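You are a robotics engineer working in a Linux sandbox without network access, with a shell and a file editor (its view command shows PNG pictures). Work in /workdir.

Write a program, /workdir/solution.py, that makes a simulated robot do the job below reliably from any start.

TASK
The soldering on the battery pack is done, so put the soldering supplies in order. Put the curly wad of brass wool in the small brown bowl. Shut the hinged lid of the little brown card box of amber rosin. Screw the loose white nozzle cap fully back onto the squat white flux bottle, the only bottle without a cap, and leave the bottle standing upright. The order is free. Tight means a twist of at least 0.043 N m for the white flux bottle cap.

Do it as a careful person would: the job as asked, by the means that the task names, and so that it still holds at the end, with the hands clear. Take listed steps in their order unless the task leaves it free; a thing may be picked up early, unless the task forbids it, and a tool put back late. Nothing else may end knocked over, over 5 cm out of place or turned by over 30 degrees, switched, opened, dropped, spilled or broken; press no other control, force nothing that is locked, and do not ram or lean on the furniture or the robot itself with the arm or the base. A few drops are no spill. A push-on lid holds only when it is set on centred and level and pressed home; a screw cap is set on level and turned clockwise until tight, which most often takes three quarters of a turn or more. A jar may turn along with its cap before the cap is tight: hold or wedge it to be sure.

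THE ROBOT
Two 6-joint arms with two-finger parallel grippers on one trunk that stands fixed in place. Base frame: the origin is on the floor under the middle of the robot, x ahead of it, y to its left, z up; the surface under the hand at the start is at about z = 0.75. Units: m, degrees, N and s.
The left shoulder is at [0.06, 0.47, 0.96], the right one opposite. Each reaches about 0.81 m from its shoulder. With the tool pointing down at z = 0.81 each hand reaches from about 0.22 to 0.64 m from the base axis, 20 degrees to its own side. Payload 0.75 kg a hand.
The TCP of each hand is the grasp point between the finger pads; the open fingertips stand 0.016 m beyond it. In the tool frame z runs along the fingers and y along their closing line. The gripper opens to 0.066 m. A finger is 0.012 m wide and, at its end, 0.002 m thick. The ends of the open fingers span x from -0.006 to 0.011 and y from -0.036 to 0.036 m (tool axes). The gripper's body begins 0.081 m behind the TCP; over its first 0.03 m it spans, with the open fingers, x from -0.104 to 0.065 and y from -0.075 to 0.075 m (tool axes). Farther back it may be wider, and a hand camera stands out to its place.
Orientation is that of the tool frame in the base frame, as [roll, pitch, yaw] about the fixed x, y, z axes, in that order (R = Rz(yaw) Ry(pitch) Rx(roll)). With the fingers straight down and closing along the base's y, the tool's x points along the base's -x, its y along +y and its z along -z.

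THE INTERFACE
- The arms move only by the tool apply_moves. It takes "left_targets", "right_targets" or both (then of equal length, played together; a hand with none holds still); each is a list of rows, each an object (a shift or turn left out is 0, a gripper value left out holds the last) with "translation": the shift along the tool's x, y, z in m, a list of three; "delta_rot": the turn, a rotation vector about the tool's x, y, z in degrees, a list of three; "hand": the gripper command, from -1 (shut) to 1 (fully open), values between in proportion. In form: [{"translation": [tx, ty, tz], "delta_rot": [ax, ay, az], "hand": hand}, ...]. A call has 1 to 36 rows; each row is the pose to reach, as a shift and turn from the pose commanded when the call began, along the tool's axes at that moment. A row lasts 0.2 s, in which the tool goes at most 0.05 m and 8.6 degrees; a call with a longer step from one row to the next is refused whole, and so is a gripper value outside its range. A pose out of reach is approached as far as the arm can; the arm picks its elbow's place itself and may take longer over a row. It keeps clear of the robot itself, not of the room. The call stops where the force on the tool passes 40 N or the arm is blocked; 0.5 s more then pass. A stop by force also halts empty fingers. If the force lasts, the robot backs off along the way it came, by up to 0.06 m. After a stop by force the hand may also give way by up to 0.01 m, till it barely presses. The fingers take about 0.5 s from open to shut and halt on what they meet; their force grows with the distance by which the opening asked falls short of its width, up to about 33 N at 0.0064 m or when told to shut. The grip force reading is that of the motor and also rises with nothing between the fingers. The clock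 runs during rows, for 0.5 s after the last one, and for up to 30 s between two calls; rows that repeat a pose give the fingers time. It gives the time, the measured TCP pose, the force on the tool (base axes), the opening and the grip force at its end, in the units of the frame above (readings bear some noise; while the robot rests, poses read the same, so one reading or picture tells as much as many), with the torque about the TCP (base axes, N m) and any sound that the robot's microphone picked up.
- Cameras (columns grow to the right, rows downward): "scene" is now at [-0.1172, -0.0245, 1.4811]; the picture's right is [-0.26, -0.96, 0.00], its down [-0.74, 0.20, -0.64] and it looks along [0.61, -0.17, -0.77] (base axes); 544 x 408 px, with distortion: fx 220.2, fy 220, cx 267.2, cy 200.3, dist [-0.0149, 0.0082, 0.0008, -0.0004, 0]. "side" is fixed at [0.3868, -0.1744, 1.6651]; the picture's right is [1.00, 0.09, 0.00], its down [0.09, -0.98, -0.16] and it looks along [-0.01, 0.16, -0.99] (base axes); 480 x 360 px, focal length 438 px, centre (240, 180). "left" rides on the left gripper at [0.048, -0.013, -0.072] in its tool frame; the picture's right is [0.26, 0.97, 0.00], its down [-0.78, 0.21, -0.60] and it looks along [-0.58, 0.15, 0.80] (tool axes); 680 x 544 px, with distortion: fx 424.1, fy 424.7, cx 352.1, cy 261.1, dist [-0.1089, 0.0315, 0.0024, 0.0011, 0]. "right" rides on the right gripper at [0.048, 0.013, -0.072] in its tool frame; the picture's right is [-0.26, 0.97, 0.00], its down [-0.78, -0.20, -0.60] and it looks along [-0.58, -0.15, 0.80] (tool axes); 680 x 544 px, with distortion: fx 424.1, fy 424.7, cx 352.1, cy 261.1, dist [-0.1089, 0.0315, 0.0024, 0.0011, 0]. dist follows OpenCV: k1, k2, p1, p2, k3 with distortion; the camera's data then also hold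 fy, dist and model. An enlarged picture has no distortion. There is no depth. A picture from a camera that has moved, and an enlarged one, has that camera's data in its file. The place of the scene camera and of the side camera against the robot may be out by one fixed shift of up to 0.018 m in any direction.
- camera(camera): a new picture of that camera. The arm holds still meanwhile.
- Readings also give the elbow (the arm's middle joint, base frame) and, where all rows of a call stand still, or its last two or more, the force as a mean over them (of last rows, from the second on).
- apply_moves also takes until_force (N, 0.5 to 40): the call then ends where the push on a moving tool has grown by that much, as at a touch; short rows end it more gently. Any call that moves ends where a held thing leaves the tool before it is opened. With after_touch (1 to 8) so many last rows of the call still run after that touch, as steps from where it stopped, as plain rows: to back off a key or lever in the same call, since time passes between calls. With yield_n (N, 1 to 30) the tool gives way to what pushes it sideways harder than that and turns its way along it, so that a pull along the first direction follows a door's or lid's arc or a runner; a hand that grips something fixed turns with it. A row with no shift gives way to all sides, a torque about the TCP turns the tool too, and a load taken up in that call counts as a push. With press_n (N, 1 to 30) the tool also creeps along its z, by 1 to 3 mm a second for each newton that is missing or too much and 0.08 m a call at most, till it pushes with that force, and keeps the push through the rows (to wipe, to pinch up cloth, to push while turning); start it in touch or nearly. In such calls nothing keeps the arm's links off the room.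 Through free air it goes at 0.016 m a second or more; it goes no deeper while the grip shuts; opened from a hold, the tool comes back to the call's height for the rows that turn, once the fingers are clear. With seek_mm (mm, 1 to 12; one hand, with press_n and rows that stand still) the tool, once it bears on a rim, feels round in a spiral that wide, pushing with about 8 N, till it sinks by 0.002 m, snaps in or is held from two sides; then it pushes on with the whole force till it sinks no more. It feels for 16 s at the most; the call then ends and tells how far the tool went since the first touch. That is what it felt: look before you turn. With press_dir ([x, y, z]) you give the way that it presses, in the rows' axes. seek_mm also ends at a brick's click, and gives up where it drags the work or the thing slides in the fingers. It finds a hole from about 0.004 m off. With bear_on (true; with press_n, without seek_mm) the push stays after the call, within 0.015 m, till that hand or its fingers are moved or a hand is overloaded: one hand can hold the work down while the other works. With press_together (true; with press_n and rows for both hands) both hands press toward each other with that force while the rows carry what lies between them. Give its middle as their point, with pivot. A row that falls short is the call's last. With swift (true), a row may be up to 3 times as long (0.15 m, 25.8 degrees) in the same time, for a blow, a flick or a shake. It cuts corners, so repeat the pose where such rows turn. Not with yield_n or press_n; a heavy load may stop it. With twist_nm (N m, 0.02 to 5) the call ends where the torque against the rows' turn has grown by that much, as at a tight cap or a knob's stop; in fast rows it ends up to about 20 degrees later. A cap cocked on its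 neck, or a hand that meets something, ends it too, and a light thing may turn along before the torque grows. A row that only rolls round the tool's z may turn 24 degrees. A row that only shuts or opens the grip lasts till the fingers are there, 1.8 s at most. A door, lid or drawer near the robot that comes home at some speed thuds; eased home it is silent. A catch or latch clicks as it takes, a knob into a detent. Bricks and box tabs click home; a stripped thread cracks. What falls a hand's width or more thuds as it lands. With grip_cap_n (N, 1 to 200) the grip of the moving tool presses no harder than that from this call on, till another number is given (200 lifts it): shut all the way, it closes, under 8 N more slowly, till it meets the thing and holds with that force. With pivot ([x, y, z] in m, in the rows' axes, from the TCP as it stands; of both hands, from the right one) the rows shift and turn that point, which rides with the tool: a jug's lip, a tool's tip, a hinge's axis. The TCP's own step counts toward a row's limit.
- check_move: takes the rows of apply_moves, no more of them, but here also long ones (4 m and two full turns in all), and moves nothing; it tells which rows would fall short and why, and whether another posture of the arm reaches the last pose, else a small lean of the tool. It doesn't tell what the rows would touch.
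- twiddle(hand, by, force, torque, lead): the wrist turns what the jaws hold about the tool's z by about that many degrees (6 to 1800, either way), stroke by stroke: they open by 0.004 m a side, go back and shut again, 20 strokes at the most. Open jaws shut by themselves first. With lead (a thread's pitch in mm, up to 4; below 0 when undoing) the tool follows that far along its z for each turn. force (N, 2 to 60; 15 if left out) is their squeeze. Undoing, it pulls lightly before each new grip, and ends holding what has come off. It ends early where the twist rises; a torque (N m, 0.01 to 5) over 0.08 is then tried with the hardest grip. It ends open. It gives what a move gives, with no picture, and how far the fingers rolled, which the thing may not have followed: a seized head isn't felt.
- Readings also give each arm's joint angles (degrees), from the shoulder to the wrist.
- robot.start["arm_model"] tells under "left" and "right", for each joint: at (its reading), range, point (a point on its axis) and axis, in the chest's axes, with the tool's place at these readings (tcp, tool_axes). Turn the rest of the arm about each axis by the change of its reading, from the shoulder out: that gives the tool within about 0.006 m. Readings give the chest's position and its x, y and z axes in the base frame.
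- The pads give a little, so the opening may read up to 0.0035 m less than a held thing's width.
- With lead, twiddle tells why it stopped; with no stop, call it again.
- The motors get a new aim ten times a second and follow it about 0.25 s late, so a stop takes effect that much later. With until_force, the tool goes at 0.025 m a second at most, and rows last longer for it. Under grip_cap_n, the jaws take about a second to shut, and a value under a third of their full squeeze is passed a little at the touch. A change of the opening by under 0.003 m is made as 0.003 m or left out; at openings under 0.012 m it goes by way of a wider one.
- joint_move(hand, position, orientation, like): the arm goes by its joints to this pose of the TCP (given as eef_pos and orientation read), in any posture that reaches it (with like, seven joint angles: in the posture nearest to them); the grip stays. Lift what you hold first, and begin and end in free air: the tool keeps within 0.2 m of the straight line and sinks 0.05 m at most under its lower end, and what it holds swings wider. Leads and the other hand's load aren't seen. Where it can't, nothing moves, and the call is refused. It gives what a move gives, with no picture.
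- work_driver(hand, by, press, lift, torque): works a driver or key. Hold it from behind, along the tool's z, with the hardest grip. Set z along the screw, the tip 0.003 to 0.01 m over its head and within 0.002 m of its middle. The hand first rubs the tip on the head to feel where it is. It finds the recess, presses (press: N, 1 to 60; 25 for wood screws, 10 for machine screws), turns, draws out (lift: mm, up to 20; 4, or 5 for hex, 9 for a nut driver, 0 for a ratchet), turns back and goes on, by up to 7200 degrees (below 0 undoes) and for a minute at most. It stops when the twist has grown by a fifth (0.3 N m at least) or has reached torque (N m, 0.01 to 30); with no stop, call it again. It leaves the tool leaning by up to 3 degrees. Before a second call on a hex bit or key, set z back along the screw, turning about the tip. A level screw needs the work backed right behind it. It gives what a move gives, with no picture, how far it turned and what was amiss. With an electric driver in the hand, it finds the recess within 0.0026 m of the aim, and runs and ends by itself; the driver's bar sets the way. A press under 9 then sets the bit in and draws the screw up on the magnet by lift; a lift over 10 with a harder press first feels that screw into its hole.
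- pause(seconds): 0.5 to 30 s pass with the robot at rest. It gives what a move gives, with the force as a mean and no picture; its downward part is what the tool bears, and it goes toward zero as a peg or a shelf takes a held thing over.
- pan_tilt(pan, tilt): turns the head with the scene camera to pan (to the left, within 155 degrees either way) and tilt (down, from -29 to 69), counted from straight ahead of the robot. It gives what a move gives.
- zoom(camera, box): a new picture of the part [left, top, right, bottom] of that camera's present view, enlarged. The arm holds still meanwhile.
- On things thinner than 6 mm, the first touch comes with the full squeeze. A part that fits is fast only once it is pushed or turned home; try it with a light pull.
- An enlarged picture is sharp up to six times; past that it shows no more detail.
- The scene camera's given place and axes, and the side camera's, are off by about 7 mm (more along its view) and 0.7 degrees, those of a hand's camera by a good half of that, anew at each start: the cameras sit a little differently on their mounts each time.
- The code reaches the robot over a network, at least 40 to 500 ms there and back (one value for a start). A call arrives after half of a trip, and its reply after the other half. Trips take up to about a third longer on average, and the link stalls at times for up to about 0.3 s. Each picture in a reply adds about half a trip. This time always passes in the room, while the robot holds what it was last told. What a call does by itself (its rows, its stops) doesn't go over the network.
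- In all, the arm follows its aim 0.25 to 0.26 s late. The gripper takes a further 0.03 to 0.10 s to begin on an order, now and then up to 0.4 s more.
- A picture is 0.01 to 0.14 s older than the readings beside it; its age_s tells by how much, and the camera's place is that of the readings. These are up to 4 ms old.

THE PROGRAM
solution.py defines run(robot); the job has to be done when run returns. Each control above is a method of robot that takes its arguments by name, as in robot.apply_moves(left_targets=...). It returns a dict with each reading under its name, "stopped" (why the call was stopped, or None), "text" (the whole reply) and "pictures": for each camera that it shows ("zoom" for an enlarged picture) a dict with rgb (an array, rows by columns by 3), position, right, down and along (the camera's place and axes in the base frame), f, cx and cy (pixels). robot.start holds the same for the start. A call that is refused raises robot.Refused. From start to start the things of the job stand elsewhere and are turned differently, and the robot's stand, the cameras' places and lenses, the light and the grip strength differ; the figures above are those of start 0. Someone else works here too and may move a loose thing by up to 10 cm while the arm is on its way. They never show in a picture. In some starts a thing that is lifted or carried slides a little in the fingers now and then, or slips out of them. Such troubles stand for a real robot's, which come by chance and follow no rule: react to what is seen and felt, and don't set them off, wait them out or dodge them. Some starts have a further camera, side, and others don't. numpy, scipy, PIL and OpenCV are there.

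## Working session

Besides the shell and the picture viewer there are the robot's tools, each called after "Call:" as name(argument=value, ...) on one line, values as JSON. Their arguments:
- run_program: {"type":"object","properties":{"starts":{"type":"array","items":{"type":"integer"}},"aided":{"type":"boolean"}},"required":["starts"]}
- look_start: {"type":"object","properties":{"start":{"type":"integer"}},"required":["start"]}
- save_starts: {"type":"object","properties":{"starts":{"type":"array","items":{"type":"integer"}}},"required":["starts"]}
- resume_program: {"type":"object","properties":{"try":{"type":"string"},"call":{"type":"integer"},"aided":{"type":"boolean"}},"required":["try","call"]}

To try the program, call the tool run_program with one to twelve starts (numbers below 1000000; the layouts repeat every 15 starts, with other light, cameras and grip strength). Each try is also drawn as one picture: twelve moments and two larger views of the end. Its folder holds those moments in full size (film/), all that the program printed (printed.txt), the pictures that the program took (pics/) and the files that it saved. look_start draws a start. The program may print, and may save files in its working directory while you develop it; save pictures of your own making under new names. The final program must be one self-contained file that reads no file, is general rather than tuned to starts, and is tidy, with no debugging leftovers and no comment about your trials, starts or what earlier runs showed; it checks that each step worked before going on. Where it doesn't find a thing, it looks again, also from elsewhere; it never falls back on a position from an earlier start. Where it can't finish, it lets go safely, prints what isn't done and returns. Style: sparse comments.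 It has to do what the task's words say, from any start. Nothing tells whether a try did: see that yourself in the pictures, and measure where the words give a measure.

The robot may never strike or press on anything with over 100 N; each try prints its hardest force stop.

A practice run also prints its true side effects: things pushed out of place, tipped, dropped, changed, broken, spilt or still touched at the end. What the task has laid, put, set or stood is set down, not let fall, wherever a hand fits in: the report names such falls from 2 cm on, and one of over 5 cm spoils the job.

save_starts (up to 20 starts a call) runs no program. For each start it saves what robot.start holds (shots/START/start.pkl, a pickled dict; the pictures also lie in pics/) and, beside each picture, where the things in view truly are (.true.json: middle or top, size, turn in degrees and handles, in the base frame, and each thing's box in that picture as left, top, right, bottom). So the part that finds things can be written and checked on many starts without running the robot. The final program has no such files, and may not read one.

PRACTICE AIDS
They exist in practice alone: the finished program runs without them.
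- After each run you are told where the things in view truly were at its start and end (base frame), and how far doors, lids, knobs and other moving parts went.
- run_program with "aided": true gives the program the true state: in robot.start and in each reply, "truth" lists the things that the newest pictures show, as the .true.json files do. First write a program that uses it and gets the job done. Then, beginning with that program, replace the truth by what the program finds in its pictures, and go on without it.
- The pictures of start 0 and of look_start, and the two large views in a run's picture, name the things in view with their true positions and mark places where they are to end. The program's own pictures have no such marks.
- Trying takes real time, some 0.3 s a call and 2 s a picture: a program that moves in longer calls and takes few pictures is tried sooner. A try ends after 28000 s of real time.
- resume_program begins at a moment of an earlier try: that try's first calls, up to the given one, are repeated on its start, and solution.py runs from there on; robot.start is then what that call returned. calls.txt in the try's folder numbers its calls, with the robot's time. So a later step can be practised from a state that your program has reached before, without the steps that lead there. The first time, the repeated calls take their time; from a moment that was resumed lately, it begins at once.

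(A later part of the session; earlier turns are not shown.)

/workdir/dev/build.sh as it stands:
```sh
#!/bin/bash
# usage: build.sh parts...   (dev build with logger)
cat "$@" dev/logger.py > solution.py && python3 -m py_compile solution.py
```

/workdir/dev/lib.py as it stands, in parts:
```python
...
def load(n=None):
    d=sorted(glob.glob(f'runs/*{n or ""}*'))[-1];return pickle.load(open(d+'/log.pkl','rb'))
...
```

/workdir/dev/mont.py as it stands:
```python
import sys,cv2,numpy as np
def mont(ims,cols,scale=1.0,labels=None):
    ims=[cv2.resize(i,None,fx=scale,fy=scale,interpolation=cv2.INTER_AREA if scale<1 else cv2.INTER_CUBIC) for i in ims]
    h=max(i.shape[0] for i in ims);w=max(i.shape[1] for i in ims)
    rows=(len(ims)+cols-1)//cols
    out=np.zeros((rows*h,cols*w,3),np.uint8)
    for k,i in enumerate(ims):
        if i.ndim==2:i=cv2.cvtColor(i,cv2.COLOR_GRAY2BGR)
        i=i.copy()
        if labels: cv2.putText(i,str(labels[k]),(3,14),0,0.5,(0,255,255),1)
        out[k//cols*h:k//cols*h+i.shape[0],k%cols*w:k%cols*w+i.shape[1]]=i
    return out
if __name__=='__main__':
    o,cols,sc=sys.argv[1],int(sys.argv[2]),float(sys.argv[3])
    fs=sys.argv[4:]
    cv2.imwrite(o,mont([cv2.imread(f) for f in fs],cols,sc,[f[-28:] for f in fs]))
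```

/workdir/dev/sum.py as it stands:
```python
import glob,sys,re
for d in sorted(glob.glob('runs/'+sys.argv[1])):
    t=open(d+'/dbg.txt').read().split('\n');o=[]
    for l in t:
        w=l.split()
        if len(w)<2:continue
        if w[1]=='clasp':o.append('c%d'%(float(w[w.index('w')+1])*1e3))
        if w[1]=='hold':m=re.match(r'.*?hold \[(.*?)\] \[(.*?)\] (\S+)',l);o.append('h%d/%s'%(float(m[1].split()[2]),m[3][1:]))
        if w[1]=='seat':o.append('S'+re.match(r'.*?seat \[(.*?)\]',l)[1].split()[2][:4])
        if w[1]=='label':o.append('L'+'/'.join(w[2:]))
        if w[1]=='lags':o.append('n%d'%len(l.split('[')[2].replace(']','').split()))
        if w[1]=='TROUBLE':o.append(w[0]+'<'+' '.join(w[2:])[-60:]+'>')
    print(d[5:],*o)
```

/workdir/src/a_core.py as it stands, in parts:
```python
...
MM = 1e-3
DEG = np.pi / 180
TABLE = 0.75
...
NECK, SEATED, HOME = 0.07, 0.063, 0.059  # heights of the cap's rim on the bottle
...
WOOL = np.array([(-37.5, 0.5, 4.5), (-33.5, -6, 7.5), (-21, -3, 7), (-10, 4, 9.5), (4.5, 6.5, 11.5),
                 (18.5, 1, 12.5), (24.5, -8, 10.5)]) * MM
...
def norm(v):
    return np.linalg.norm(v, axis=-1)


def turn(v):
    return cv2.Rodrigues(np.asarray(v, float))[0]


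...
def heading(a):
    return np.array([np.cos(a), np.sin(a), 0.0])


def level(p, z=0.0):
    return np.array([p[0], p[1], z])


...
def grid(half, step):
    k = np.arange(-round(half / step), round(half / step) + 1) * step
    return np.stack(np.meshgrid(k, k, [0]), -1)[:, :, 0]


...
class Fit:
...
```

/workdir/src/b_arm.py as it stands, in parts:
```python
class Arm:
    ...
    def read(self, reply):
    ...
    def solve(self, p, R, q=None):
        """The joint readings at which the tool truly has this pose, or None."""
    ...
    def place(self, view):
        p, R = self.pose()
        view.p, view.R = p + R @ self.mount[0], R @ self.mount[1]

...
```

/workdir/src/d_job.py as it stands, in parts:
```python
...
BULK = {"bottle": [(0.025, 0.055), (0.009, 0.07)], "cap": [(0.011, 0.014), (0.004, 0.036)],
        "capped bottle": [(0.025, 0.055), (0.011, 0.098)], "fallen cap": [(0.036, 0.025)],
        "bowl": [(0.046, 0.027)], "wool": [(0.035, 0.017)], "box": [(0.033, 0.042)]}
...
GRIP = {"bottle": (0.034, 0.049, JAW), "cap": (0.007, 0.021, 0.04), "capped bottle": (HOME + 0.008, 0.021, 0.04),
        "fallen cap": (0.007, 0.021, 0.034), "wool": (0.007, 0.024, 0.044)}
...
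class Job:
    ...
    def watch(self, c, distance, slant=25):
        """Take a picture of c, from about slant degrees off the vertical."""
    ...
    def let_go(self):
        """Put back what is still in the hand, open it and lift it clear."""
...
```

View /workdir/view/b.png

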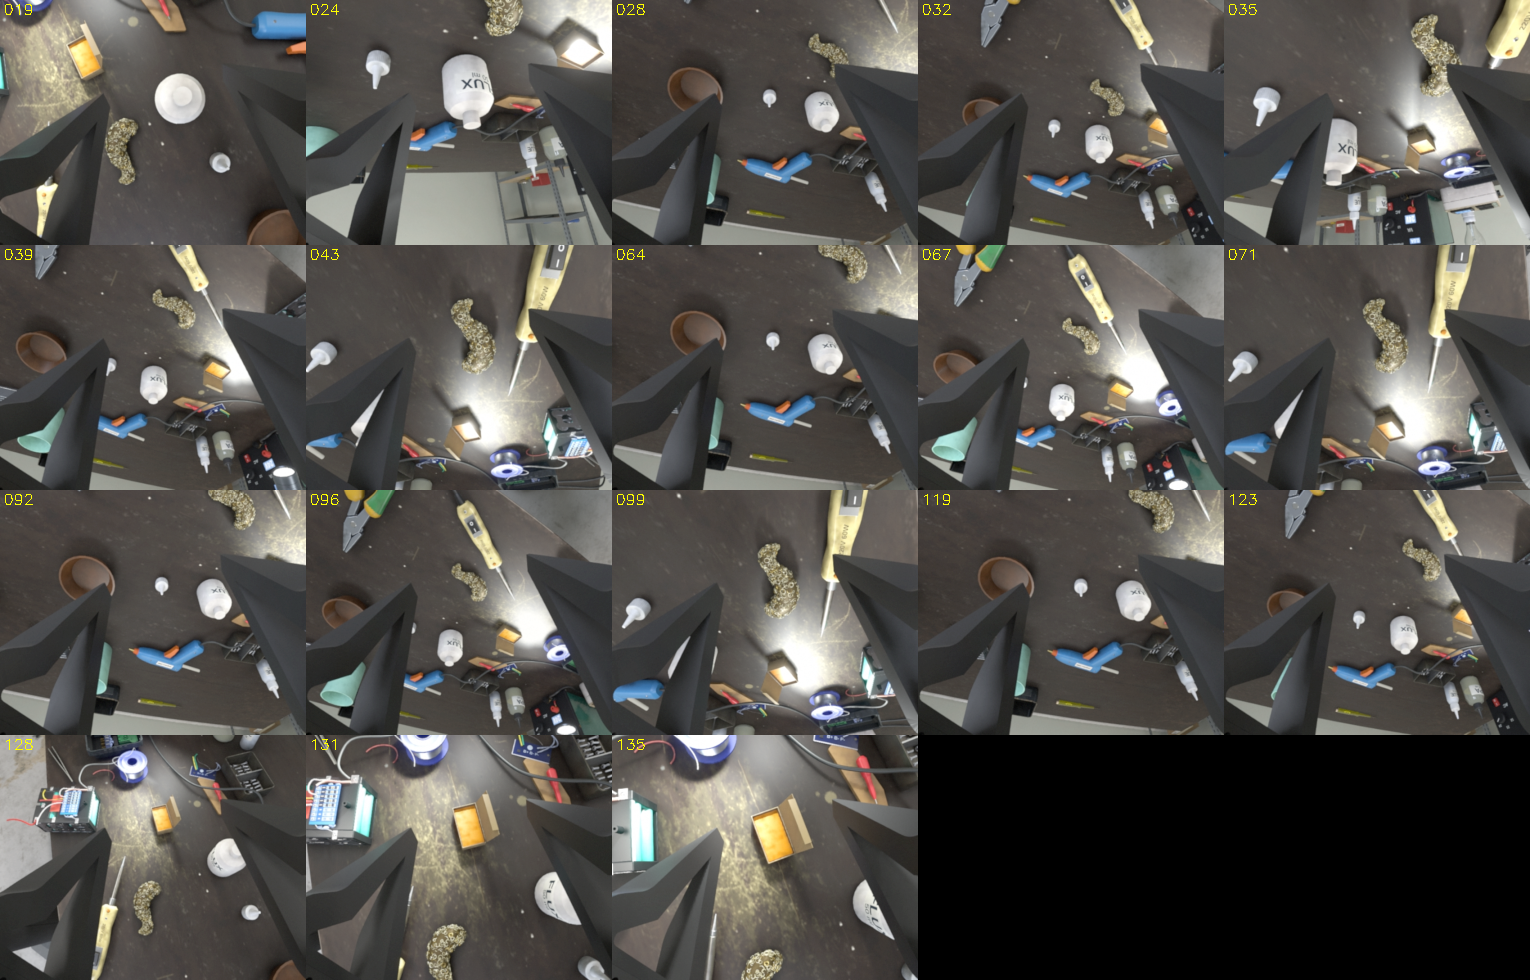

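View /workdir/view/a.png

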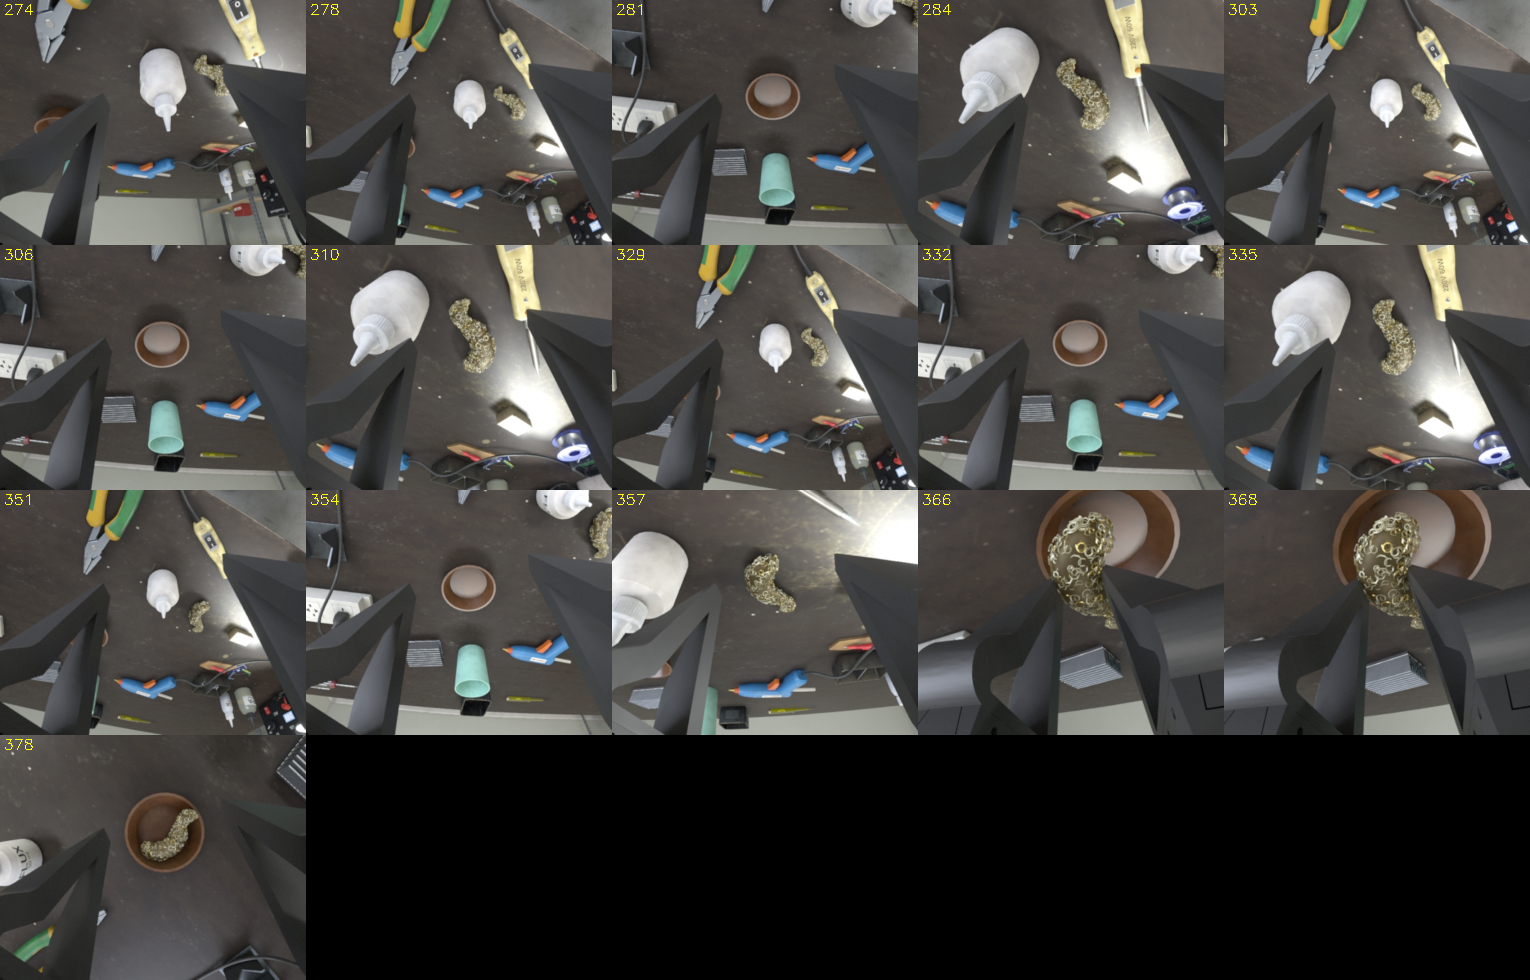

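```bash
cd /workdir && dev/build.sh src/*.py dev/x_common.py; cat dev/x_common.py
```

```text
_N={'bottle':'white flux bottle','cap':'white flux bottle cap','wool':'brass wool wad','bowl':'brown scrap bowl','box':'rosin box','lid':'rosin box lid'}
def T(n): 
    t=_REC.truth.get(_N.get(n,n))
    return t and [t[k] for k in ('centre','yaw','tilt','now') if k in t]
def st(arm,tag):
    r=arm.reply;s=arm.side
    dbg(tag,'p',arm.pose()[0]/MM,'q5',arm.q[5]/DEG,'lead',(arm.aim-arm.q)/DEG,'F',r[s+'_ft_force'],'Mz',r[s+'_moment'][2],'w',str(r[s+'_grip_width']),r[s+'_gripper_force'],r['stopped'] or '',
        *[l for l in r['text'].split('\n') if not l.startswith(('t:','left_','right_','chest','head','right joints'))])
def save(job):
    _pickle.dump(({k:v for k,v in job.arm.__dict__.items() if k not in('robot','reply')},{k:(v.__dict__ if isinstance(v,Fit) else v) for k,v in job.__dict__.items() if k not in('robot','arm')}),open(f'state{len(_REC.log)-1}.pkl','wb'));dbg('saved')
def restore(robot):
    import base64
    a,j=_pickle.loads(base64.b64decode(_STATE));job=Job.__new__(Job);job.arm=Arm.__new__(Arm);job.arm.__dict__.update(a);job.robot=job.arm.robot=robot
    job.__dict__.update({k:(Fit(**v) if isinstance(v,dict) and 'support' in v else v) for k,v in j.items()});job.arm.read(robot.start if 'right_eef_pos' in robot.start else robot.pause(seconds=.5));return job
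def ss(arm):
    r=arm.reply
    dbg(int(arm.q[5]/DEG),arm.pose()[0]/MM,'ld',(arm.aim-arm.q)[[1,2,5]]/DEG,'Fz',r['right_ft_force'][2],'Mz',r['right_moment'][2],T('cap'),T('bottle'),*[l for l in r['text'].split('\n') if not l.startswith(('t:','left_','right_','chest','head','right joints'))])
```

Call:
run_program(starts=[204,205], aided=true)

```text
start 204: the program ran to its end; ended at 293 s after 224 calls; force stops 0; side effects: none; picture: runs/032_start204/film.png
truly, at the start (base frame, m): brass wool wad middle [0.493, -0.053, 0.758], turned -61.0 degrees; brown scrap bowl middle [0.613, -0.234, 0.764], turned -13.0 degrees; rosin box lid middle [0.519, 0.07, 0.779], turned to 110.0 degrees (shut 0.0, open 140.0); white flux bottle middle [0.576, -0.028, 0.785], turned -95.0 degrees; red balance wire middle [0.331, 0.131, 0.798]; white balance wire middle [0.322, 0.115, 0.797]; yellow balance wire middle [0.328, 0.14, 0.795]; red power lead middle [0.275, 0.112, 0.79]; bare battery pack middle [0.347, 0.124, 0.773], turned -106.0 degrees; iron switch middle [0.354, -0.115, 0.773], turned to -12.0 degrees (shut -12.0, open 12.0); grey power lead middle [0.409, 0.191, 0.779]; soldering iron middle [0.378, -0.067, 0.76], turned -118.0 degrees; solder wire middle [0.463, 0.192, 0.78]; tweezers leg middle [0.337, 0.237, 0.754], turned to -0.0 degrees (shut 0.0, open 5.0); steel tweezers middle [0.337, 0.251, 0.754], turned -69.0 degrees; work lamp head middle [0.562, 0.244, 0.919], turned to -0.0 degrees (shut -35.0, open 35.0)
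truly, at the end (base frame, m): brass wool wad middle [0.617, -0.228, 0.769], turned -89.0 degrees; brown scrap bowl middle [0.616, -0.231, 0.764], turned -15.0 degrees; rosin box lid middle [0.496, 0.068, 0.765], turned to -0.0 degrees (shut 0.0, open 140.0); white flux bottle middle [0.449, -0.143, 0.785], turned 119.0 degrees; white flux bottle cap middle [0.449, -0.143, 0.827], turned -143.0 degrees; combination pliers middle [0.402, -0.251, 0.758], turned -90.0 degrees; iron switch middle [0.354, -0.115, 0.773], turned to -12.0 degrees (shut -12.0, open 12.0); pliers handle middle [0.375, -0.273, 0.758], turned to 0.0 degrees (shut 0.0, open 32.0); soldering iron middle [0.378, -0.067, 0.76], turned -118.0 degrees; yellow balance wire middle [0.328, 0.14, 0.795]; red balance wire middle [0.331, 0.131, 0.798]; white balance wire middle [0.322, 0.115, 0.797]; red power lead middle [0.275, 0.112, 0.79]; work lamp head middle [0.562, 0.244, 0.919], turned to -0.0 degrees (shut -35.0, open 35.0); iron cord middle [0.382, -0.344, 0.683]; tweezers leg middle [0.337, 0.237, 0.754], turned to -0.0 degrees (shut 0.0, open 5.0)
truly, parts that move: rosin box lid turns from 0 (shut) to 140 (open) degrees: 110 at the start, -0 to 110 on the way, -0 at the end; iron switch turns from -12 (shut) to 12 (open) degrees: -12 at the start, -12 to -12 on the way, -12 at the end; tweezers leg turns from 0 (shut) to 5 (open) degrees: -0 at the start, -0 to -0 on the way, -0 at the end; work lamp head turns from -35 (shut) to 35 (open) degrees: -0 at the start, -0 to -0 on the way, -0 at the end; pliers handle turns from 0 (shut) to 32 (open) degrees: 0 at the start, 0 to 0 on the way, 0 at the end; glue gun trigger turns from 0 (shut) to 20 (open) degrees: -0 at the start, -0 to -0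 on the way, -0 at the end

start 205: the program ran to its end; ended at 362 s after 235 calls; force stops 0; side effects: none; picture: runs/032_start205/film.png
truly, at the start (base frame, m): brass wool wad middle [0.476, 0.005, 0.758], turned 93.0 degrees; brown scrap bowl middle [0.51, -0.202, 0.764], turned -75.0 degrees; rosin box lid middle [0.469, 0.12, 0.779], turned to 110.0 degrees (shut 0.0, open 140.0); white flux bottle middle [0.567, 0.015, 0.785], turned -143.0 degrees; iron switch middle [0.304, -0.065, 0.773], turned to -12.0 degrees (shut -12.0, open 12.0); red balance wire middle [0.281, 0.181, 0.798]; white balance wire middle [0.272, 0.165, 0.797]; yellow balance wire middle [0.278, 0.19, 0.795]; combination pliers middle [0.352, -0.201, 0.758], turned -90.0 degrees; work lamp head middle [0.512, 0.294, 0.919], turned to -0.0 degrees (shut -35.0, open 35.0); soldering iron middle [0.328, -0.017, 0.76], turned -118.0 degrees; pliers handle middle [0.325, -0.223, 0.758], turned to 0.0 degrees (shut 0.0, open 32.0); red power lead middle [0.225, 0.162, 0.79]; bare battery pack middle [0.297, 0.174, 0.773], turned -106.0 degrees; grey power lead middle [0.359, 0.241, 0.779]; solder wire middle [0.413, 0.242, 0.78]
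truly, at the end (base frame, m): brass wool wad middle [0.513, -0.203, 0.77], turned 58.0 degrees; brown scrap bowl middle [0.515, -0.201, 0.764], turned -76.0 degrees; rosin box lid middle [0.448, 0.12, 0.765], turned to -0.0 degrees (shut 0.0, open 140.0); white flux bottle middle [0.429, -0.109, 0.785], turned -64.0 degrees; white flux bottle cap middle [0.429, -0.109, 0.827], turned 133.0 degrees; combination pliers middle [0.352, -0.201, 0.758], turned -90.0 degrees; pliers handle middle [0.325, -0.223, 0.758], turned to 0.0 degrees (shut 0.0, open 32.0); iron switch middle [0.304, -0.065, 0.773], turned to -12.0 degrees (shut -12.0, open 12.0); work lamp head middle [0.512, 0.294, 0.919], turned to -0.0 degrees (shut -35.0, open 35.0); soldering iron middle [0.328, -0.017, 0.76], turned -118.0 degrees; red balance wire middle [0.281, 0.181, 0.798]; yellow balance wire middle [0.278, 0.19, 0.795]; white balance wire middle [0.272, 0.165, 0.797]; red power lead middle [0.225, 0.162, 0.79]; grey power lead middle [0.359, 0.241, 0.779]; red half case middle [0.35, -0.428, 0.76], turned -87.0 degrees
truly, parts that move: rosin box lid turns from 0 (shut) to 140 (open) degrees: 110 at the start, -0 to 110 on the way, -0 at the end; iron switch turns from -12 (shut) to 12 (open) degrees: -12 at the start, -12 to -12 on the way, -12 at the end; work lamp head turns from -35 (shut) to 35 (open) degrees: -0 at the start, -0 to -0 on the way, -0 at the end; pliers handle turns from 0 (shut) to 32 (open) degrees: 0 at the start, 0 to 0 on the way, 0 at the end; tweezers leg turns from 0 (shut) to 5 (open) degrees: -0 at the start, -0 to -0 on the way, -0 at the end; glue gun trigger turns from 0 (shut) to 20 (open) degrees: -0 at the start, -0 to -0 on the way, -0 at the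 end
```

```bash
cd /workdir && python3 dev/sum.py '032*'; sed -n '/stow_wool/,/shut_box/p' runs/032_start204/dbg.txt | cut -c1-220 | grep -v "^\S* \?body\|saved"; grep -n "TROUBLE\|STEP" runs/032_start205/dbg.txt
```

```text
032_start204 c19 L1./2.16 c47 h50/.84 c20 h19/.99 c20 h21/.98 S68.9 h21/.9 S70.1 h21/.89 S61.2 c20 n27
032_start205 c22 L1./2.06 c47 h45/.79 c20 h18/. [126]<there is no free way> c20 h17/.99 c20 h19/.95 S64.1 c20 n31
[20] STEP stow_wool
[20] best 0.2 [37.54 36.15 55.43  0.29 88.32 -1.18]
[23] sight cap 0.22 [ 588.13 -114.77  750.  ] [ 8.3  -9.42] [[0.59, -0.115, 0.768], -90.0, 0]
[23] sight bottle 0.22 [574.26 -29.43 750.  ] [-5.58 75.92] [[0.576, -0.028, 0.785], -95.0, 0]
[23] bowl 0.72 [ 0.61 -0.23  0.78]
[23] sight bowl 0.22 [ 607.83 -233.35  750.  ] [  28. -128.] [[0.613, -0.234, 0.764], -13.0, 0]
[23] wool 0.45
[23] sight wool 0.22 False False [[0.493, -0.053, 0.758], -61.0, 0]
[23] best 0.12 [42.82 22.58 77.95  0.57 79.29 -1.2 ]
[26] wool 0.84
[26] sight wool 0.22 [489.5 -55.5 750. ] [-10.5  44.5] [[0.493, -0.053, 0.758], -61.0, 0]
[26] best 2.96 [ 37.17  36.51  84.4   15.53  45.32 -50.02]
[29] wool 0.99
[29] sight wool 0.03 [493.5 -58.5 750. ] [ 4. -3.] [[0.493, -0.053, 0.758], -61.0, 0]
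[33] settled [-0.69 -0.49 -0.58] [[0.493, -0.053, 0.758], -61.0, 0]
[35] clasp p [488.76 -55.64 768.61] q5 -44.7 lead [ 0.1  -1.63 -0.33  0.14 -0.08  0.08] F [-3.3, -2.6, -0.8] Mz -0.07 w 0.0196 11.9 
[35] best 0.01 [ 20.57  48.48  62.77  12.    54.44 -42.8 ]
[38] bowl 0.79 [ 0.61 -0.23  0.78]
[38] sight bowl 0.03 [ 611.83 -234.35  750.  ] [ 4. -1.] [[0.613, -0.234, 0.764], -13.0, 0]
[40] bowl 0.76 [ 0.61 -0.23  0.78]
[40] sight bowl 0.03 [ 612.83 -233.35  750.  ] [1. 1.] [[0.613, -0.234, 0.764], -13.0, 0]
[42] wool down p [ 611.04 -229.22  782.91] q5 -43.92 lead [ 0.07  0.03  0.1   0.33 -0.37 -0.2 ] F [-5.3, -2.7, 8.9] Mz 0.06 w 0.0196 12.1 
[43] [[0.618, -0.23, 0.772], -86.0, 4] [[0.616, -0.232, 0.764], -14.0, 0]
[46] best 0.35 [ 19.05  37.62  68.93  16.96  50.39 124.06]
[50] bowl 0.88 [ 0.62 -0.23  0.78]
[50] sight bowl 0.12 [ 615.83 -231.35  750.  ] [3. 2.] [[0.616, -0.231, 0.764], -15.0, 0]
[50] wool 1.15
[50] wool 1.27
[50] sight wool 0.04 [ 618.63 -230.09  761.  ] [2.79 1.26] [[0.617, -0.228, 0.769], -89.0, 38]
[50] in bowl [ 2.79  1.26 11.  ] 43.57 [[0.617, -0.228, 0.769], -89.0, 38]
[50] STEP shut_box
1:[0] STEP prepare
14:[20] STEP stow_wool
50:[53] STEP shut_box
71:[80] STEP cap_bottle
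110:[126] TROUBLE there is no free way
112:[130] STEP cap_bottle
```

```bash
cd /workdir && sed -n '71,150p' runs/032_start205/dbg.txt | cut -c1-200 | grep -v " body \|saved"; ls runs/032_start204; grep -h TROUBLE runs/02[1-9]*/dbg.txt runs/03*/dbg.txt | sed 's/^\[[0-9]*\] //' | cut -c1-90 | sort | uniq -c | sort -rn
```

```text
[80] STEP cap_bottle
[80] best 0.26 [42.58 36.41 53.87  0.69 90.13  5.71]
[84] sight cap 0.22 [538.67 -67.48 750.  ] [-0.11  0.07] [[0.54, -0.065, 0.768], -90.0, 0]
[84] sight bottle 0.22 [565.52  12.8  750.  ] [26.73 80.35] [[0.567, 0.015, 0.785], -143.0, 0]
[84] best 0.06 [46.96 12.98 91.36  0.73 76.14  6.44]
[87] spot [ 432.42 -114.39  750.  ] 72.77
[87] best 0.87 [43.35 45.92 72.31  0.71 20.25  2.87]
[90] sight bottle 0.03 [567.34  12.51 750.  ] [ 1.83 -0.3 ] [[0.567, 0.015, 0.785], -143.0, 0]
[92] sight bottle 0.03 [568.2   13.57 750.  ] [0.86 1.06] [[0.567, 0.015, 0.785], -143.0, 0]
[93] settled [0.6  0.59 3.09]
[94] sight bottle 0.03 [568.77  14.13 750.  ] [0.57 0.56] [[0.567, 0.015, 0.785], -143.0, 0]
[96] clasp p [563.99   9.45 796.74] q5 2.61 lead [ 0.   -1.69 -0.41  0.01  0.05 -0.  ] F [-2.4, -3.1, -0.4] Mz 0.01 w 0.0479 11.7 
[96] best 0.96 [43.24 56.61 56.34  0.56 24.68  2.6 ]
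[100] hold [29.06 -0.38 45.59] [-38.8    0.42 -42.15] 0.79 [[0.432, -0.113, 0.788], 161.0, 0]
[101] down p [ 423.74 -110.6   803.78] q5 117.48 lead [ 0.06  0.03 -0.77 -0.2  -0.05  0.3 ] F [-7.9, -12.8, 7.7] Mz -0.29 w 0.0472 12.1 
[105] sight bottle 0.03 [ 432.41 -112.11  750.  ] [-0.5   0.67] [[0.431, -0.11, 0.785], 162.0, 0]
[105] best 0.06 [43.34 12.81 91.6   0.61 76.44  6.19]
[108] spot [ 522.15 -119.61  750.  ] 30.98
[108] best 0.43 [ 34.11  47.91  65.77  19.28  48.8  -43.42]
[111] sight cap 0.03 [541.08 -66.93 750.  ] [2.42 0.55] [[0.54, -0.065, 0.768], -90.0, 0]
[113] sight cap 0.03 [540.42 -67.83 750.  ] [-0.66 -0.89] [[0.54, -0.065, 0.768], -90.0, 0]
[115] settled [-0.01  0.45 -0.53]
[116] sight cap 0.03 [539.3  -68.93 750.  ] [-1.12 -1.1 ] [[0.54, -0.065, 0.768], -90.0, 0]
[118] clasp p [538.75 -72.37 769.19] q5 -43.33 lead [ 0.   -1.64 -0.26  0.14 -0.17 -0.13] F [2.0, 1.6, 0.6] Mz 0.06 w 0.0205 12. 
[118] best 0.39 [ 35.13  55.16  57.28  19.14  49.58 -42.68]
[121] hold [ 5.03  0.06 18.97] [-22.28  -0.   -52.78] 1. [[0.524, -0.114, 0.78], -78.0, 1]
[122] down p [ 523.47 -121.96  769.65] q5 -64.8 lead [ 0.02 -0.32 -0.29  0.42 -0.62 -0.53] F [-16.3, -11.0, 6.8] Mz 0.15 w 0.0205 11.9 
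[126] sight cap 0.03 [ 524.26 -119.34  750.  ] [ 0.46 -0.12] [[0.525, -0.115, 0.768], -78.0, 0]
[126] TROUBLE there is no free way
[127] letgo p [ 522.01 -133.05  804.32] q5 -64.3 lead [-0.09 -2.72 -0.25 -0.04  0.32  0.19] F [16.9, 10.3, -7.7] Mz -0.12 w 0.0403 0.1 
[130] STEP cap_bottle
[130] best 0.06 [39.82 26.2  70.95  1.28 83.29  5.33]
[133] sight cap 0.22 [ 525.74 -121.5   750.  ] [ 1.49 -2.16] [[0.525, -0.115, 0.768], -78.0, 0]
[133] sight bottle 0.22 [ 432.29 -114.49  750.  ] [-91.97   4.85] [[0.431, -0.11, 0.785], 162.0, 0]
[133] best 0.06 [40.06 13.1  91.11  1.05 76.44  5.9 ]
[136] spot [ 533.33 -321.5   750.  ] 30.99
[136] best 0.68 [ 32.5   48.62  60.98  11.27  63.46 -50.87]
[139] sight cap 0.03 [ 526.19 -117.96  750.  ] [0.44 3.54] [[0.525, -0.115, 0.768], -78.0, 0]
[141] sight cap 0.03 [ 526.54 -117.97  750.  ] [ 0.35 -0.01] [[0.525, -0.115, 0.768], -78.0, 0]
[143] settled [ 0.57  0.15 -0.93]
[144] sight cap 0.03 [ 526.07 -117.89  750.  ] [-0.47  0.08] [[0.525, -0.115, 0.768], -78.0, 0]
[146] clasp p [ 526.25 -119.82  767.94] q5 -50.38 lead [ 0.01 -1.61 -0.6  -0.06  0.01  0.36] F [11.2, 7.5, -0.7] Mz 0.03 w 0.0201 15.4 
[146] best 1.01 [ 33.59  50.42  57.2   10.82  65.02 -49.24]
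[149] hold [ 1.88  0.   17.54] [-11.82   0.01 -56.06] 0.99 [[0.534, -0.317, 0.783], -96.0, 0]
[150] down p [ 533.97 -321.98  768.  ] q5 -55.39 lead [-0.1  -0.21 -0.16  0.3  -0.57 -0.42] F [-9.4, -2.6, 5.3] Mz 0.05 w 0.0201 14.9 
[154] sight cap 0.03 [ 535.93 -319.93  750.  ] [1.07 0.47] [[0.536, -0.318, 0.768], -96.0, 0]
[154] best 0. [ 17.28  38.78  78.57   1.05  63.31 -87.55]
[157] sight cap 0.03 [ 536.64 -319.61  750.  ] [0.7  0.32] [[0.536, -0.318, 0.768], -96.0, 0]
[159] sight cap 0.03 [ 536.78 -319.26  750.  ] [0.15 0.35] [[0.536, -0.318, 0.768], -96.0, 0]
[160] settled [ 0.52 -0.05 -0.61]
[161] sight cap 0.03 [ 536.62 -319.11  750.  ] [-0.16  0.15] [[0.536, -0.318, 0.768], -96.0, 0]
[163] clasp p [ 538.27 -318.6   769.65] q5 -87.71 lead [ 0.08 -1.64 -0.29  0.02 -0.03  0.17] F [1.2, 0.1, 1.1] Mz -0.02 w 0.0205 12. 
[170] hold [ 0.47  0.01 19.14] [  0.19  -0.31 -57.29] 0.95 [[0.412, -0.12, 0.852], -1.0, 0]
[172] sight bottle 0.03 [ 433.02 -111.98  750.  ] [0.74 2.52] [[0.431, -0.11, 0.785], 162.0, 0]
[174] sight bottle 0.03 [ 433.26 -111.95  750.  ] [0.24 0.03] [[0.431, -0.11, 0.785], 162.0, 0]
[179] hover [ 0.32 -0.29  2.9 ] [[0.431, -0.11, 0.841], -1.0, 1] [[0.431, -0.11, 0.785], 162.0, 0]
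[181] seat [-1.17 -1.73 64.16] [[0.43, -0.112, 0.832], -1.0, 1] [[0.429, -0.112, 0.785], 162.0, 1]
calls.txt
dbg.txt
film
film.png
log.pkl
pics
printed.txt
solution.py
state0.pkl
state171.pkl
state20.pkl
state205.pkl
state50.pkl
state75.pkl
views.pkl
     20 TROUBLE injected drop
     12 TROUBLE the box is nowhere to be seen
     11 TROUBLE the lying cap could not be gripped
      6 TROUBLE there is no free way
      5 TROUBLE the fallen cap could not be gripped
      5 TROUBLE the cap is nowhere to be seen
      4 TROUBLE the lying cap is nowhere to be seen
      2 TROUBLE the cap cannot be stood up
      2 TROUBLE the arm stopped: stopped in row 5 (right hand): the held thing left the tool; the 
      1 TROUBLE the cap sits askew in the fingers
      1 TROUBLE the cap could not be gripped
      1 TROUBLE the arm stopped: stopped in row 7 (right hand): the held thing left the tool; the 
      1 TROUBLE the arm stopped: stopped in row 6 (right hand): the held thing left the tool; the 
      1 TROUBLE the arm stopped: stopped in row 4 (right hand): the held thing left the tool; the 
      1 TROUBLE the arm stopped: stopped in row 16 (right hand): the held thing left the tool; the
      1 TROUBLE the arm stopped: stopped in row 12 (right hand): the held thing left the tool; the
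```

```bash
cd /workdir && cat dev/lib.py | head -40; cat dev/cow.py; python3 dev/cow.py '0[0-3]*' | tail -40; ls shots/0 shots/0/pics; python3 - <<'E'
import json,glob
d={}
for f in glob.glob('/workdir/shots/0/pics/*.true.json'):
    t=json.load(open(f))
    for o in (t if isinstance(t,list) else t['things']): d[o['name']]=o
for k,o in d.items():
    c=o.get('centre') or o.get('top')
    if c and .25<c[0]<.85 and -.5<c[1]<.3: print(k,c,o.get('size'),o.get('yaw'))
E
```

```text
import pickle,sys,time,glob
sys.path.insert(0,'dev')
from mont import mont
for _f in sorted(glob.glob('src/*.py')): exec(compile(open(_f).read(),_f,'exec'))
np.set_printoptions(precision=2,suppress=True,linewidth=200)
def load(n=None):
    d=sorted(glob.glob(f'runs/*{n or ""}*'))[-1];return pickle.load(open(d+'/log.pkl','rb'))
class Fake:
    def __init__(s,L):s.start=L[0][2]
def pics(L,ids=None):
    o=[(i,list(r['pictures'].values())[0]['rgb'][...,::-1]) for i,(n,kw,r) in enumerate(L) if n in('camera','zoom') and 'pictures' in r and (ids is None or i in ids)]
    return [a[1] for a in o],[a[0] for a in o]
def views(n,ids=None):
    d=sorted(glob.glob(f'runs/*{n}'))[-1];L=pickle.load(open(d+'/log.pkl','rb'));V=pickle.load(open(d+'/views.pkl','rb'));tr={}
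    for i,(nm,kw,r) in enumerate(L):
        for t in r.get('truth',[]):tr[t['name']]=t
        if i in V and V[i][4] and nm=='camera' and (ids is None or i in ids):
            pic=r['pictures']['right'];v=View(pic);v.p,v.R=V[i][4]
            for h in finger_hulls(V[i][2]):v.hide(h)
            v.p,v.R=V[i][:2];v.tool=V[i][3];v.bgr=pic['rgb'][...,::-1].copy();v.truth=dict(tr);v.tag=f"{d.split('/')[1].replace('_start','.')}:{i}";yield v
def draw(v,P,col=(0,255,0)):
    for u in v.project(P):cv2.circle(v.bgr,tuple(np.clip(u+.5,-9,999).astype(int).tolist()),0,col,-1)
def crop(v,c,half,size=200):
    u=v.project(c);h=half/v.pixel(c);k=size/2/h
    return cv2.warpAffine(v.bgr,np.array([[k,0,size/2-k*u[0]],[0,k,size/2-k*u[1]]]),(size,size))
def runs(pat):return [d[5:] for d in sorted(glob.glob('runs/'+pat))]
dbg=lambda *a:None
import pickle,glob,sys,re,numpy as np
for d in sorted(sum((glob.glob('runs/'+a) for a in sys.argv[1:]),[])):
    try:L=pickle.load(open(d+'/log.pkl','rb'))
    except Exception: continue
    last={};o=[];held=-1
    for i,(n,kw,r) in enumerate(L):
        if r.get('right_gripper_force',0)>8 and .004<r.get('right_grip_width',0):held=i
        for t in r.get('truth',[]):
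            if 'centre' not in t or not any(k in t['name'] for k in('white flux','wool','scrap bowl','rosin')):continue
            c=np.array(t['centre']);nm=t['name']
            if nm in last and np.linalg.norm((c-last[nm][1])[:2])>.025 and (last[nm][0]>held or not any(k in nm for k in('flux','wool'))):o.append(f'[{last[nm][0]}-{i}] {nm} {last[nm][1][:2]}->{c[:2]}')
            last[nm]=(i,c)
    if o:print(d[5:],*o)
shots/0:
pics
start.pkl

shots/0/pics:
000_left.json
000_left.png
000_left.true.json
000_right.json
000_right.png
000_right.true.json
000_scene.json
000_scene.png
000_scene.true.json
000_side.json
000_side.png
000_side.true.json
brass wool wad [0.479, -0.039, 0.758] [0.056, 0.067, 0.016] 97.0
brown scrap bowl [0.516, -0.245, 0.764] [0.09, 0.09, 0.027] -114.0
rosin box lid [0.469, 0.07, 0.779] None None
white flux bottle [0.567, -0.031, 0.785] [0.049, 0.048, 0.07] 132.0
red balance wire [0.281, 0.131, 0.798] None None
white balance wire [0.272, 0.115, 0.797] None None
yellow balance wire [0.278, 0.14, 0.795] None None
bare battery pack [0.297, 0.124, 0.773] [0.068, 0.096, 0.047] -106.0
work lamp head [0.512, 0.243, 0.919] None None
grey power lead [0.359, 0.191, 0.779] None None
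iron switch [0.304, -0.115, 0.773] None None
solder wire [0.413, 0.192, 0.78] None None
combination pliers [0.352, -0.251, 0.758] [0.051, 0.17, 0.017] -90.0
soldering iron [0.328, -0.067, 0.76] [0.198, 0.024, 0.02] -118.0
pliers handle [0.324, -0.273, 0.758] None NoneTraceback (most recent call last):
  File "/workdir/dev/cow.py", line 6, in <module>
    for i,(n,kw,r) in enumerate(L):
          ^^^^^^^^
ValueError: too many values to unpack (expected 3)
```

```bash
cd /workdir && python3 dev/cow.py '01[2-9]*' '02[0-28]*' '03*' 2>&1| tail -40 | cut -c1-250; python3 - <<'E'
import pickle,glob
lay={}
allobj={}
for d in sorted(glob.glob('/workdir/runs/028*')+glob.glob('/workdir/runs/030*')):
    L=pickle.load(open(d+'/log.pkl','rb'));k=int(d.split('start')[1])%15;first={}
    for n,kw,r in L:
        for t in r.get('truth',[]): first.setdefault(t['name'],t)
    lay[k]=first
pickle.dump(lay,open('/workdir/dev/layouts.pkl','wb'))
for k in sorted(lay):
    print(k,[lay[k][n]['centre'][:2] for n in('brass wool wad','brown scrap bowl','white flux bottle','white flux bottle cap','rosin box')])
for k,o in lay[0].items():
    c=o.get('centre')
    if c and .25<c[0]<.85 and -.6<c[1]<.3 and o.get('size'): print(k,c,o.get('size'),o.get('yaw'))
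E
```

```text
014_start0 [31-32] white flux bottle [ 0.424 -0.107]->[ 0.375 -0.097] [31-32] white flux bottle cap [ 0.424 -0.107]->[ 0.375 -0.097]
016_start0 [20-21] brass wool wad [ 0.479 -0.039]->[ 0.415 -0.074]
018_start4 [18-19] brass wool wad [ 0.443 -0.08 ]->[ 0.39  -0.059]
019_start3 [132-133] white flux bottle [ 0.557 -0.043]->[ 0.606 -0.095]
019_start6 [33-34] white flux bottle [ 0.603 -0.054]->[ 0.568 -0.076] [35-36] white flux bottle [ 0.549 -0.087]->[ 0.526 -0.101] [41-42] brown scrap bowl [ 0.563 -0.26 ]->[ 0.584 -0.343] [75-76] brass wool wad [ 0.656 -0.195]->[ 0.669 -0.162]
020_start11 [14-15] white flux bottle [ 0.574 -0.044]->[ 0.642 -0.059] [33-34] brass wool wad [ 0.485 -0.122]->[ 0.552 -0.317]
020_start14 [88-89] white flux bottle [ 0.603 -0.043]->[ 0.637 -0.097]
021_start106 [13-14] white flux bottle [ 0.555 -0.043]->[ 0.621 -0.093]
021_start118 [18-19] white flux bottle [ 0.567 -0.058]->[ 0.586 -0.076] [19-20] white flux bottle [ 0.586 -0.076]->[ 0.615 -0.102]
022_start125 [28-29] brass wool wad [ 0.445 -0.048]->[ 0.408 -0.089]
022_start132 [25-26] brass wool wad [ 0.434 -0.117]->[ 0.468 -0.129]
022_start134 [13-14] white flux bottle [ 0.603 -0.043]->[ 0.546 -0.041]
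028_start136 [28-29] white flux bottle [ 0.562 -0.047]->[ 0.61 -0.07]
0 [[0.479, -0.039], [0.516, -0.245], [0.567, -0.031], [0.54, -0.115], [0.45, 0.07]]
1 [[0.482, -0.034], [0.54, -0.311], [0.555, -0.043], [0.54, -0.115], [0.45, 0.07]]
2 [[0.434, -0.117], [0.527, -0.325], [0.516, -0.092], [0.54, -0.165], [0.45, 0.02]]
3 [[0.469, -0.04], [0.565, -0.246], [0.557, -0.043], [0.54, -0.115], [0.45, 0.07]]
4 [[0.443, -0.08], [0.564, -0.208], [0.543, -0.048], [0.54, -0.115], [0.45, 0.07]]
5 [[0.445, -0.048], [0.568, -0.283], [0.527, -0.054], [0.54, -0.115], [0.45, 0.07]]
6 [[0.518, -0.029], [0.563, -0.26], [0.603, -0.054], [0.59, -0.115], [0.5, 0.07]]
7 [[0.444, -0.084], [0.504, -0.295], [0.542, -0.06], [0.54, -0.115], [0.45, 0.07]]
8 [[0.477, -0.113], [0.537, -0.269], [0.524, -0.025], [0.54, -0.115], [0.45, 0.07]]
9 [[0.493, -0.053], [0.613, -0.234], [0.576, -0.028], [0.59, -0.115], [0.5, 0.07]]
10 [[0.476, 0.005], [0.51, -0.202], [0.567, 0.015], [0.54, -0.065], [0.45, 0.12]]
11 [[0.502, -0.107], [0.549, -0.317], [0.574, -0.044], [0.59, -0.115], [0.5, 0.07]]
12 [[0.434, -0.117], [0.546, -0.28], [0.512, -0.072], [0.54, -0.165], [0.45, 0.02]]
13 [[0.479, -0.089], [0.569, -0.199], [0.567, -0.058], [0.54, -0.115], [0.45, 0.07]]
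14 [[0.51, -0.103], [0.549, -0.26], [0.603, -0.043], [0.59, -0.115], [0.5, 0.07]]
brass wool wad [0.479, -0.039, 0.758] [0.056, 0.067, 0.016] 97.0
brown scrap bowl [0.516, -0.245, 0.764] [0.09, 0.09, 0.027] -114.0
white flux bottle [0.567, -0.031, 0.785] [0.049, 0.048, 0.07] 132.0
bare battery pack [0.297, 0.124, 0.773] [0.068, 0.096, 0.047] -106.0
solder spool [0.425, 0.19, 0.763] [0.055, 0.055, 0.027] -90.0
soldering iron [0.328, -0.067, 0.76] [0.198, 0.024, 0.02] -118.0
steel tweezers [0.287, 0.251, 0.754] [0.118, 0.005, 0.008] -69.0
combination pliers [0.352, -0.251, 0.758] [0.051, 0.17, 0.017] -90.0
aluminium heat sink [0.755, -0.305, 0.764] [0.08, 0.06, 0.028] -78.0
iron plug [0.645, -0.455, 0.796] [0.023, 0.016, 0.057] -90.0
mint pen cup [0.755, -0.195, 0.796] [0.073, 0.073, 0.092] -90.0
white flux bottle cap [0.54, -0.115, 0.768] [0.021, 0.021, 0.036] -90.0
rosin box [0.45, 0.07, 0.757] [0.047, 0.027, 0.015] -90.0
plywood slat [0.559, 0.094, 0.752] [0.095, 0.042, 0.005] -90.0
red test probe [0.564, 0.093, 0.759] [0.047, 0.011, 0.008] -94.0
case screw [0.631, 0.078, 0.756] [0.006, 0.005, 0.013] 95.0
glue gun [0.693, -0.033, 0.763] [0.186, 0.101, 0.026] -98.0
iron stand [0.52, -0.53, 0.771] [0.17, 0.06, 0.042] -90.0
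red half case [0.35, -0.478, 0.76] [0.044, 0.11, 0.02] -87.0
old circuit board [0.566, 0.165, 0.753] [0.057, 0.06, 0.006] -119.0
```

```bash
cd /workdir && nproc && cat > dev/mc.py <<'E'
# kinematic Monte Carlo of the planning only
import os
os.environ['OMP_NUM_THREADS']=os.environ['OPENBLAS_NUM_THREADS']='1'
exec(open('dev/lib.py').read())
import traceback,multiprocessing as mp,collections
cv2.setNumThreads(1)
st=ss=save=dbg;T=lambda n:None
LAY=pickle.load(open('dev/layouts.pkl','rb'))
STATES=[]
for d in sorted(glob.glob('runs/028*')+glob.glob('runs/030*')):
    fs=sorted(glob.glob(d+'/state*.pkl'),key=lambda f:int(f.split('state')[1][:-4]));STATES.append(pickle.load(open(fs[1],'rb'))[0])
NM={'bottle':'white flux bottle','cap':'white flux bottle cap','wool':'brass wool wad','bowl':'brown scrap bowl','box':'rosin box'}
class Rb:
    class Refused(Exception):pass
class V:
    white=np.zeros((8,8),np.float32)
    def project(s,P):return np.zeros(P.shape[:-1]+(2,))
    def hide(s,P):pass
class FA(Arm):
    def track(s,path,width=None,**o):
        if width is not None:s.width=width
        for q in path:
            if (q<s.limits[:,0]).any() or (q>s.limits[:,1]).any():return 'LIMIT %s'%(q/DEG).round()
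            s.q=s.aim=q;s.minel=min(s.minel,q[2])
    def play(s,*a,**k):pass
    def jump(s,q):s.q=q;s.adrift=False
    def settle(s,p,R,*a):s.q=s.solve(p,R)
    def grip(s,w,force=200):s.width=w or s.size
    def look(s):
        v=V();s.place(v);return v
def rectdist(P,o):
    R=turn(o['yaw']*DEG*Z);d=abs((P-o['centre'])@R)[...,:2]-np.array(o['size'][:2])/2
    return norm(np.maximum(d,0))
class FJ(Job):
    def sight(s,name,view,radius=0.03,centre=None):
        if name=='box' and s.shut or name=='cap' and s.on:return False
        s.at[name]=s.tr['bottle' if name=='capped bottle' else name].copy()
        if name=='box':s.box=Fit(s.at[name],np.eye(3))
        if name=='wool':
            P=grid(.05,MM).reshape(-1,3);d=np.linspace(WOOL[:-1],WOOL[1:],5).reshape(-1,3)
            s.curls=P[(norm(P[:,None,:2]-d[:,:2])<d[:,2]).any(1)]@turn(s.wy*Z).T
        return True
    def clasp(s,name,*a):s.arm.size=GRIP[name][1];return Job.clasp(s,name,*a)
    def check_hold(s):return 1
    def release(s,w):
        n=s.held;Job.release(s,w)
        if n=='capped bottle':s.on=True
        else:s.tr[n]=s.at[n].copy();s.moves.append(n)
    def wool_in_bowl(s):s.watch(s.at['bowl'],.24,0);return norm(s.tr['wool']-s.tr['bowl'])<.01
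    def sweep_lid(s):Job.sweep_lid(s);s.shut=True;return True
    def screw_cap(s):s.arm.q=s.arm.q.copy();s.arm.q[5]=2.6;return s.on
    def cap_height(s):s.watch(s.tr['bottle']+.05*Z,.2,55);return HOME
label_shown=lambda *a:True
def one(seed,who=None):
    global free_room
    rg=np.random.default_rng(seed);lay=LAY[seed%15]
    j=FJ.__new__(FJ);j.robot=Rb;j.arm=FA.__new__(FA);j.arm.__dict__.update(pickle.loads(pickle.dumps(STATES[rg.integers(len(STATES))])));j.arm.minel=9
    j.at,j.axis,j.curls,j.box,j.held,j.hold,j.lags,j.shut,j.on,j.moves={},{},None,None,None,None,[],False,False,[]
    j.tr={k:level(lay[n]['centre'],TABLE) for k,n in NM.items()};j.wy=rg.uniform(0,6.3)
    if os.environ.get('JIT'):
        for k in('wool','bowl','bottle'):
            for _ in range(99):
                p=j.tr[k]+level(rg.uniform(-.025,.025,2))
                if all(norm(p-j.tr[o])>BULK[k][0][0]+BULK[o][0][0]+.008 for o in NM if o!=k):j.tr[k]=p;break
    clutter=[o for n,o in lay.items() if o.get('size') and 'centre' in o and 'yaw' in o and n not in NM.values()]
    who=who or rg.choice(os.environ.get('WHO','none wool wool bottle bottle cap bowl box').split())
    if who!='none':
        for _ in range(99):
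            p=j.tr[who]+heading(rg.uniform(0,6.3))*rg.uniform(.04,.1);r=BULK[who][0][0]
            if all(rectdist(p,o)>r+.005 for o in clutter) and all(norm(p-j.tr[o])>r+BULK[o][0][0]+.01 for o in NM if o!=who):j.tr[who]=p;break
    def free_room(view,c,r):
        P=grid(r,2*MM)+level(c,TABLE);return P,np.min([rectdist(P,o) for o in clutter],0)
    for k in('cap','bottle'):j.sight(k,None)
    t0={k:(v[:2]/MM).round().astype(int).tolist() for k,v in j.tr.items()};log=[]
    todo=[j.stow_wool,j.shut_box,j.cap_bottle]
    for _,step,_ in product(range(3),list(todo),range(3)):
        if step in todo:
            try:step();todo.remove(step)
            except Trouble as e:
                log.append('>'.join(f.name for f in traceback.extract_tb(e.__traceback__)[1:-1])+':'+str(e)[:70]);j.let_go()
    return seed,who,t0,log,[s.__name__ for s in todo],j.moves,j.arm.minel/DEG
if __name__=='__main__':
    with mp.Pool(int(os.environ.get('NP',os.cpu_count()))) as p:res=p.map(one,range(int(sys.argv[1]),int(sys.argv[2])),1)
    for seed,who,t0,log,todo,mv,el in res:
        if log:print(seed,who,t0.get(who),dict(collections.Counter(log)),'FAIL '+str(todo) if todo else '')
    print(len(res),'troubled',sum(bool(r[3]) for r in res),'failed',sum(bool(r[4]) for r in res),'moves',np.mean([len(r[5]) for r in res]),'elbow',np.percentile([r[6] for r in res],[0,5,50]))
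E
time timeout 550 python3 dev/mc.py 0 60
```

```text
2
1 bottle [615, 33] {'cap_bottle>bring_near>take:there is no free way': 9} FAIL ['cap_bottle']
24 wool [431, -85] {'stow_wool>carry_high:there is no free way': 3} 
26 bottle [649, -10] {'cap_bottle>bring_near>take:there is no free way': 9} FAIL ['cap_bottle']
51 box [498, 123] {'shut_box>sweep_lid>sweep_lid:there is no free way': 9} FAIL ['shut_box']
54 wool [470, -95] {'stow_wool>carry_high:there is no free way': 3} 
59 bottle [649, -1] {'cap_bottle>bring_near>take:there is no free way': 9} FAIL ['cap_bottle']
60 troubled 6 failed 4 moves 2.95 elbow [43.01 50.55 55.39]
real	1m42.577s
user	3m21.789s
sys	0m0.557s
```

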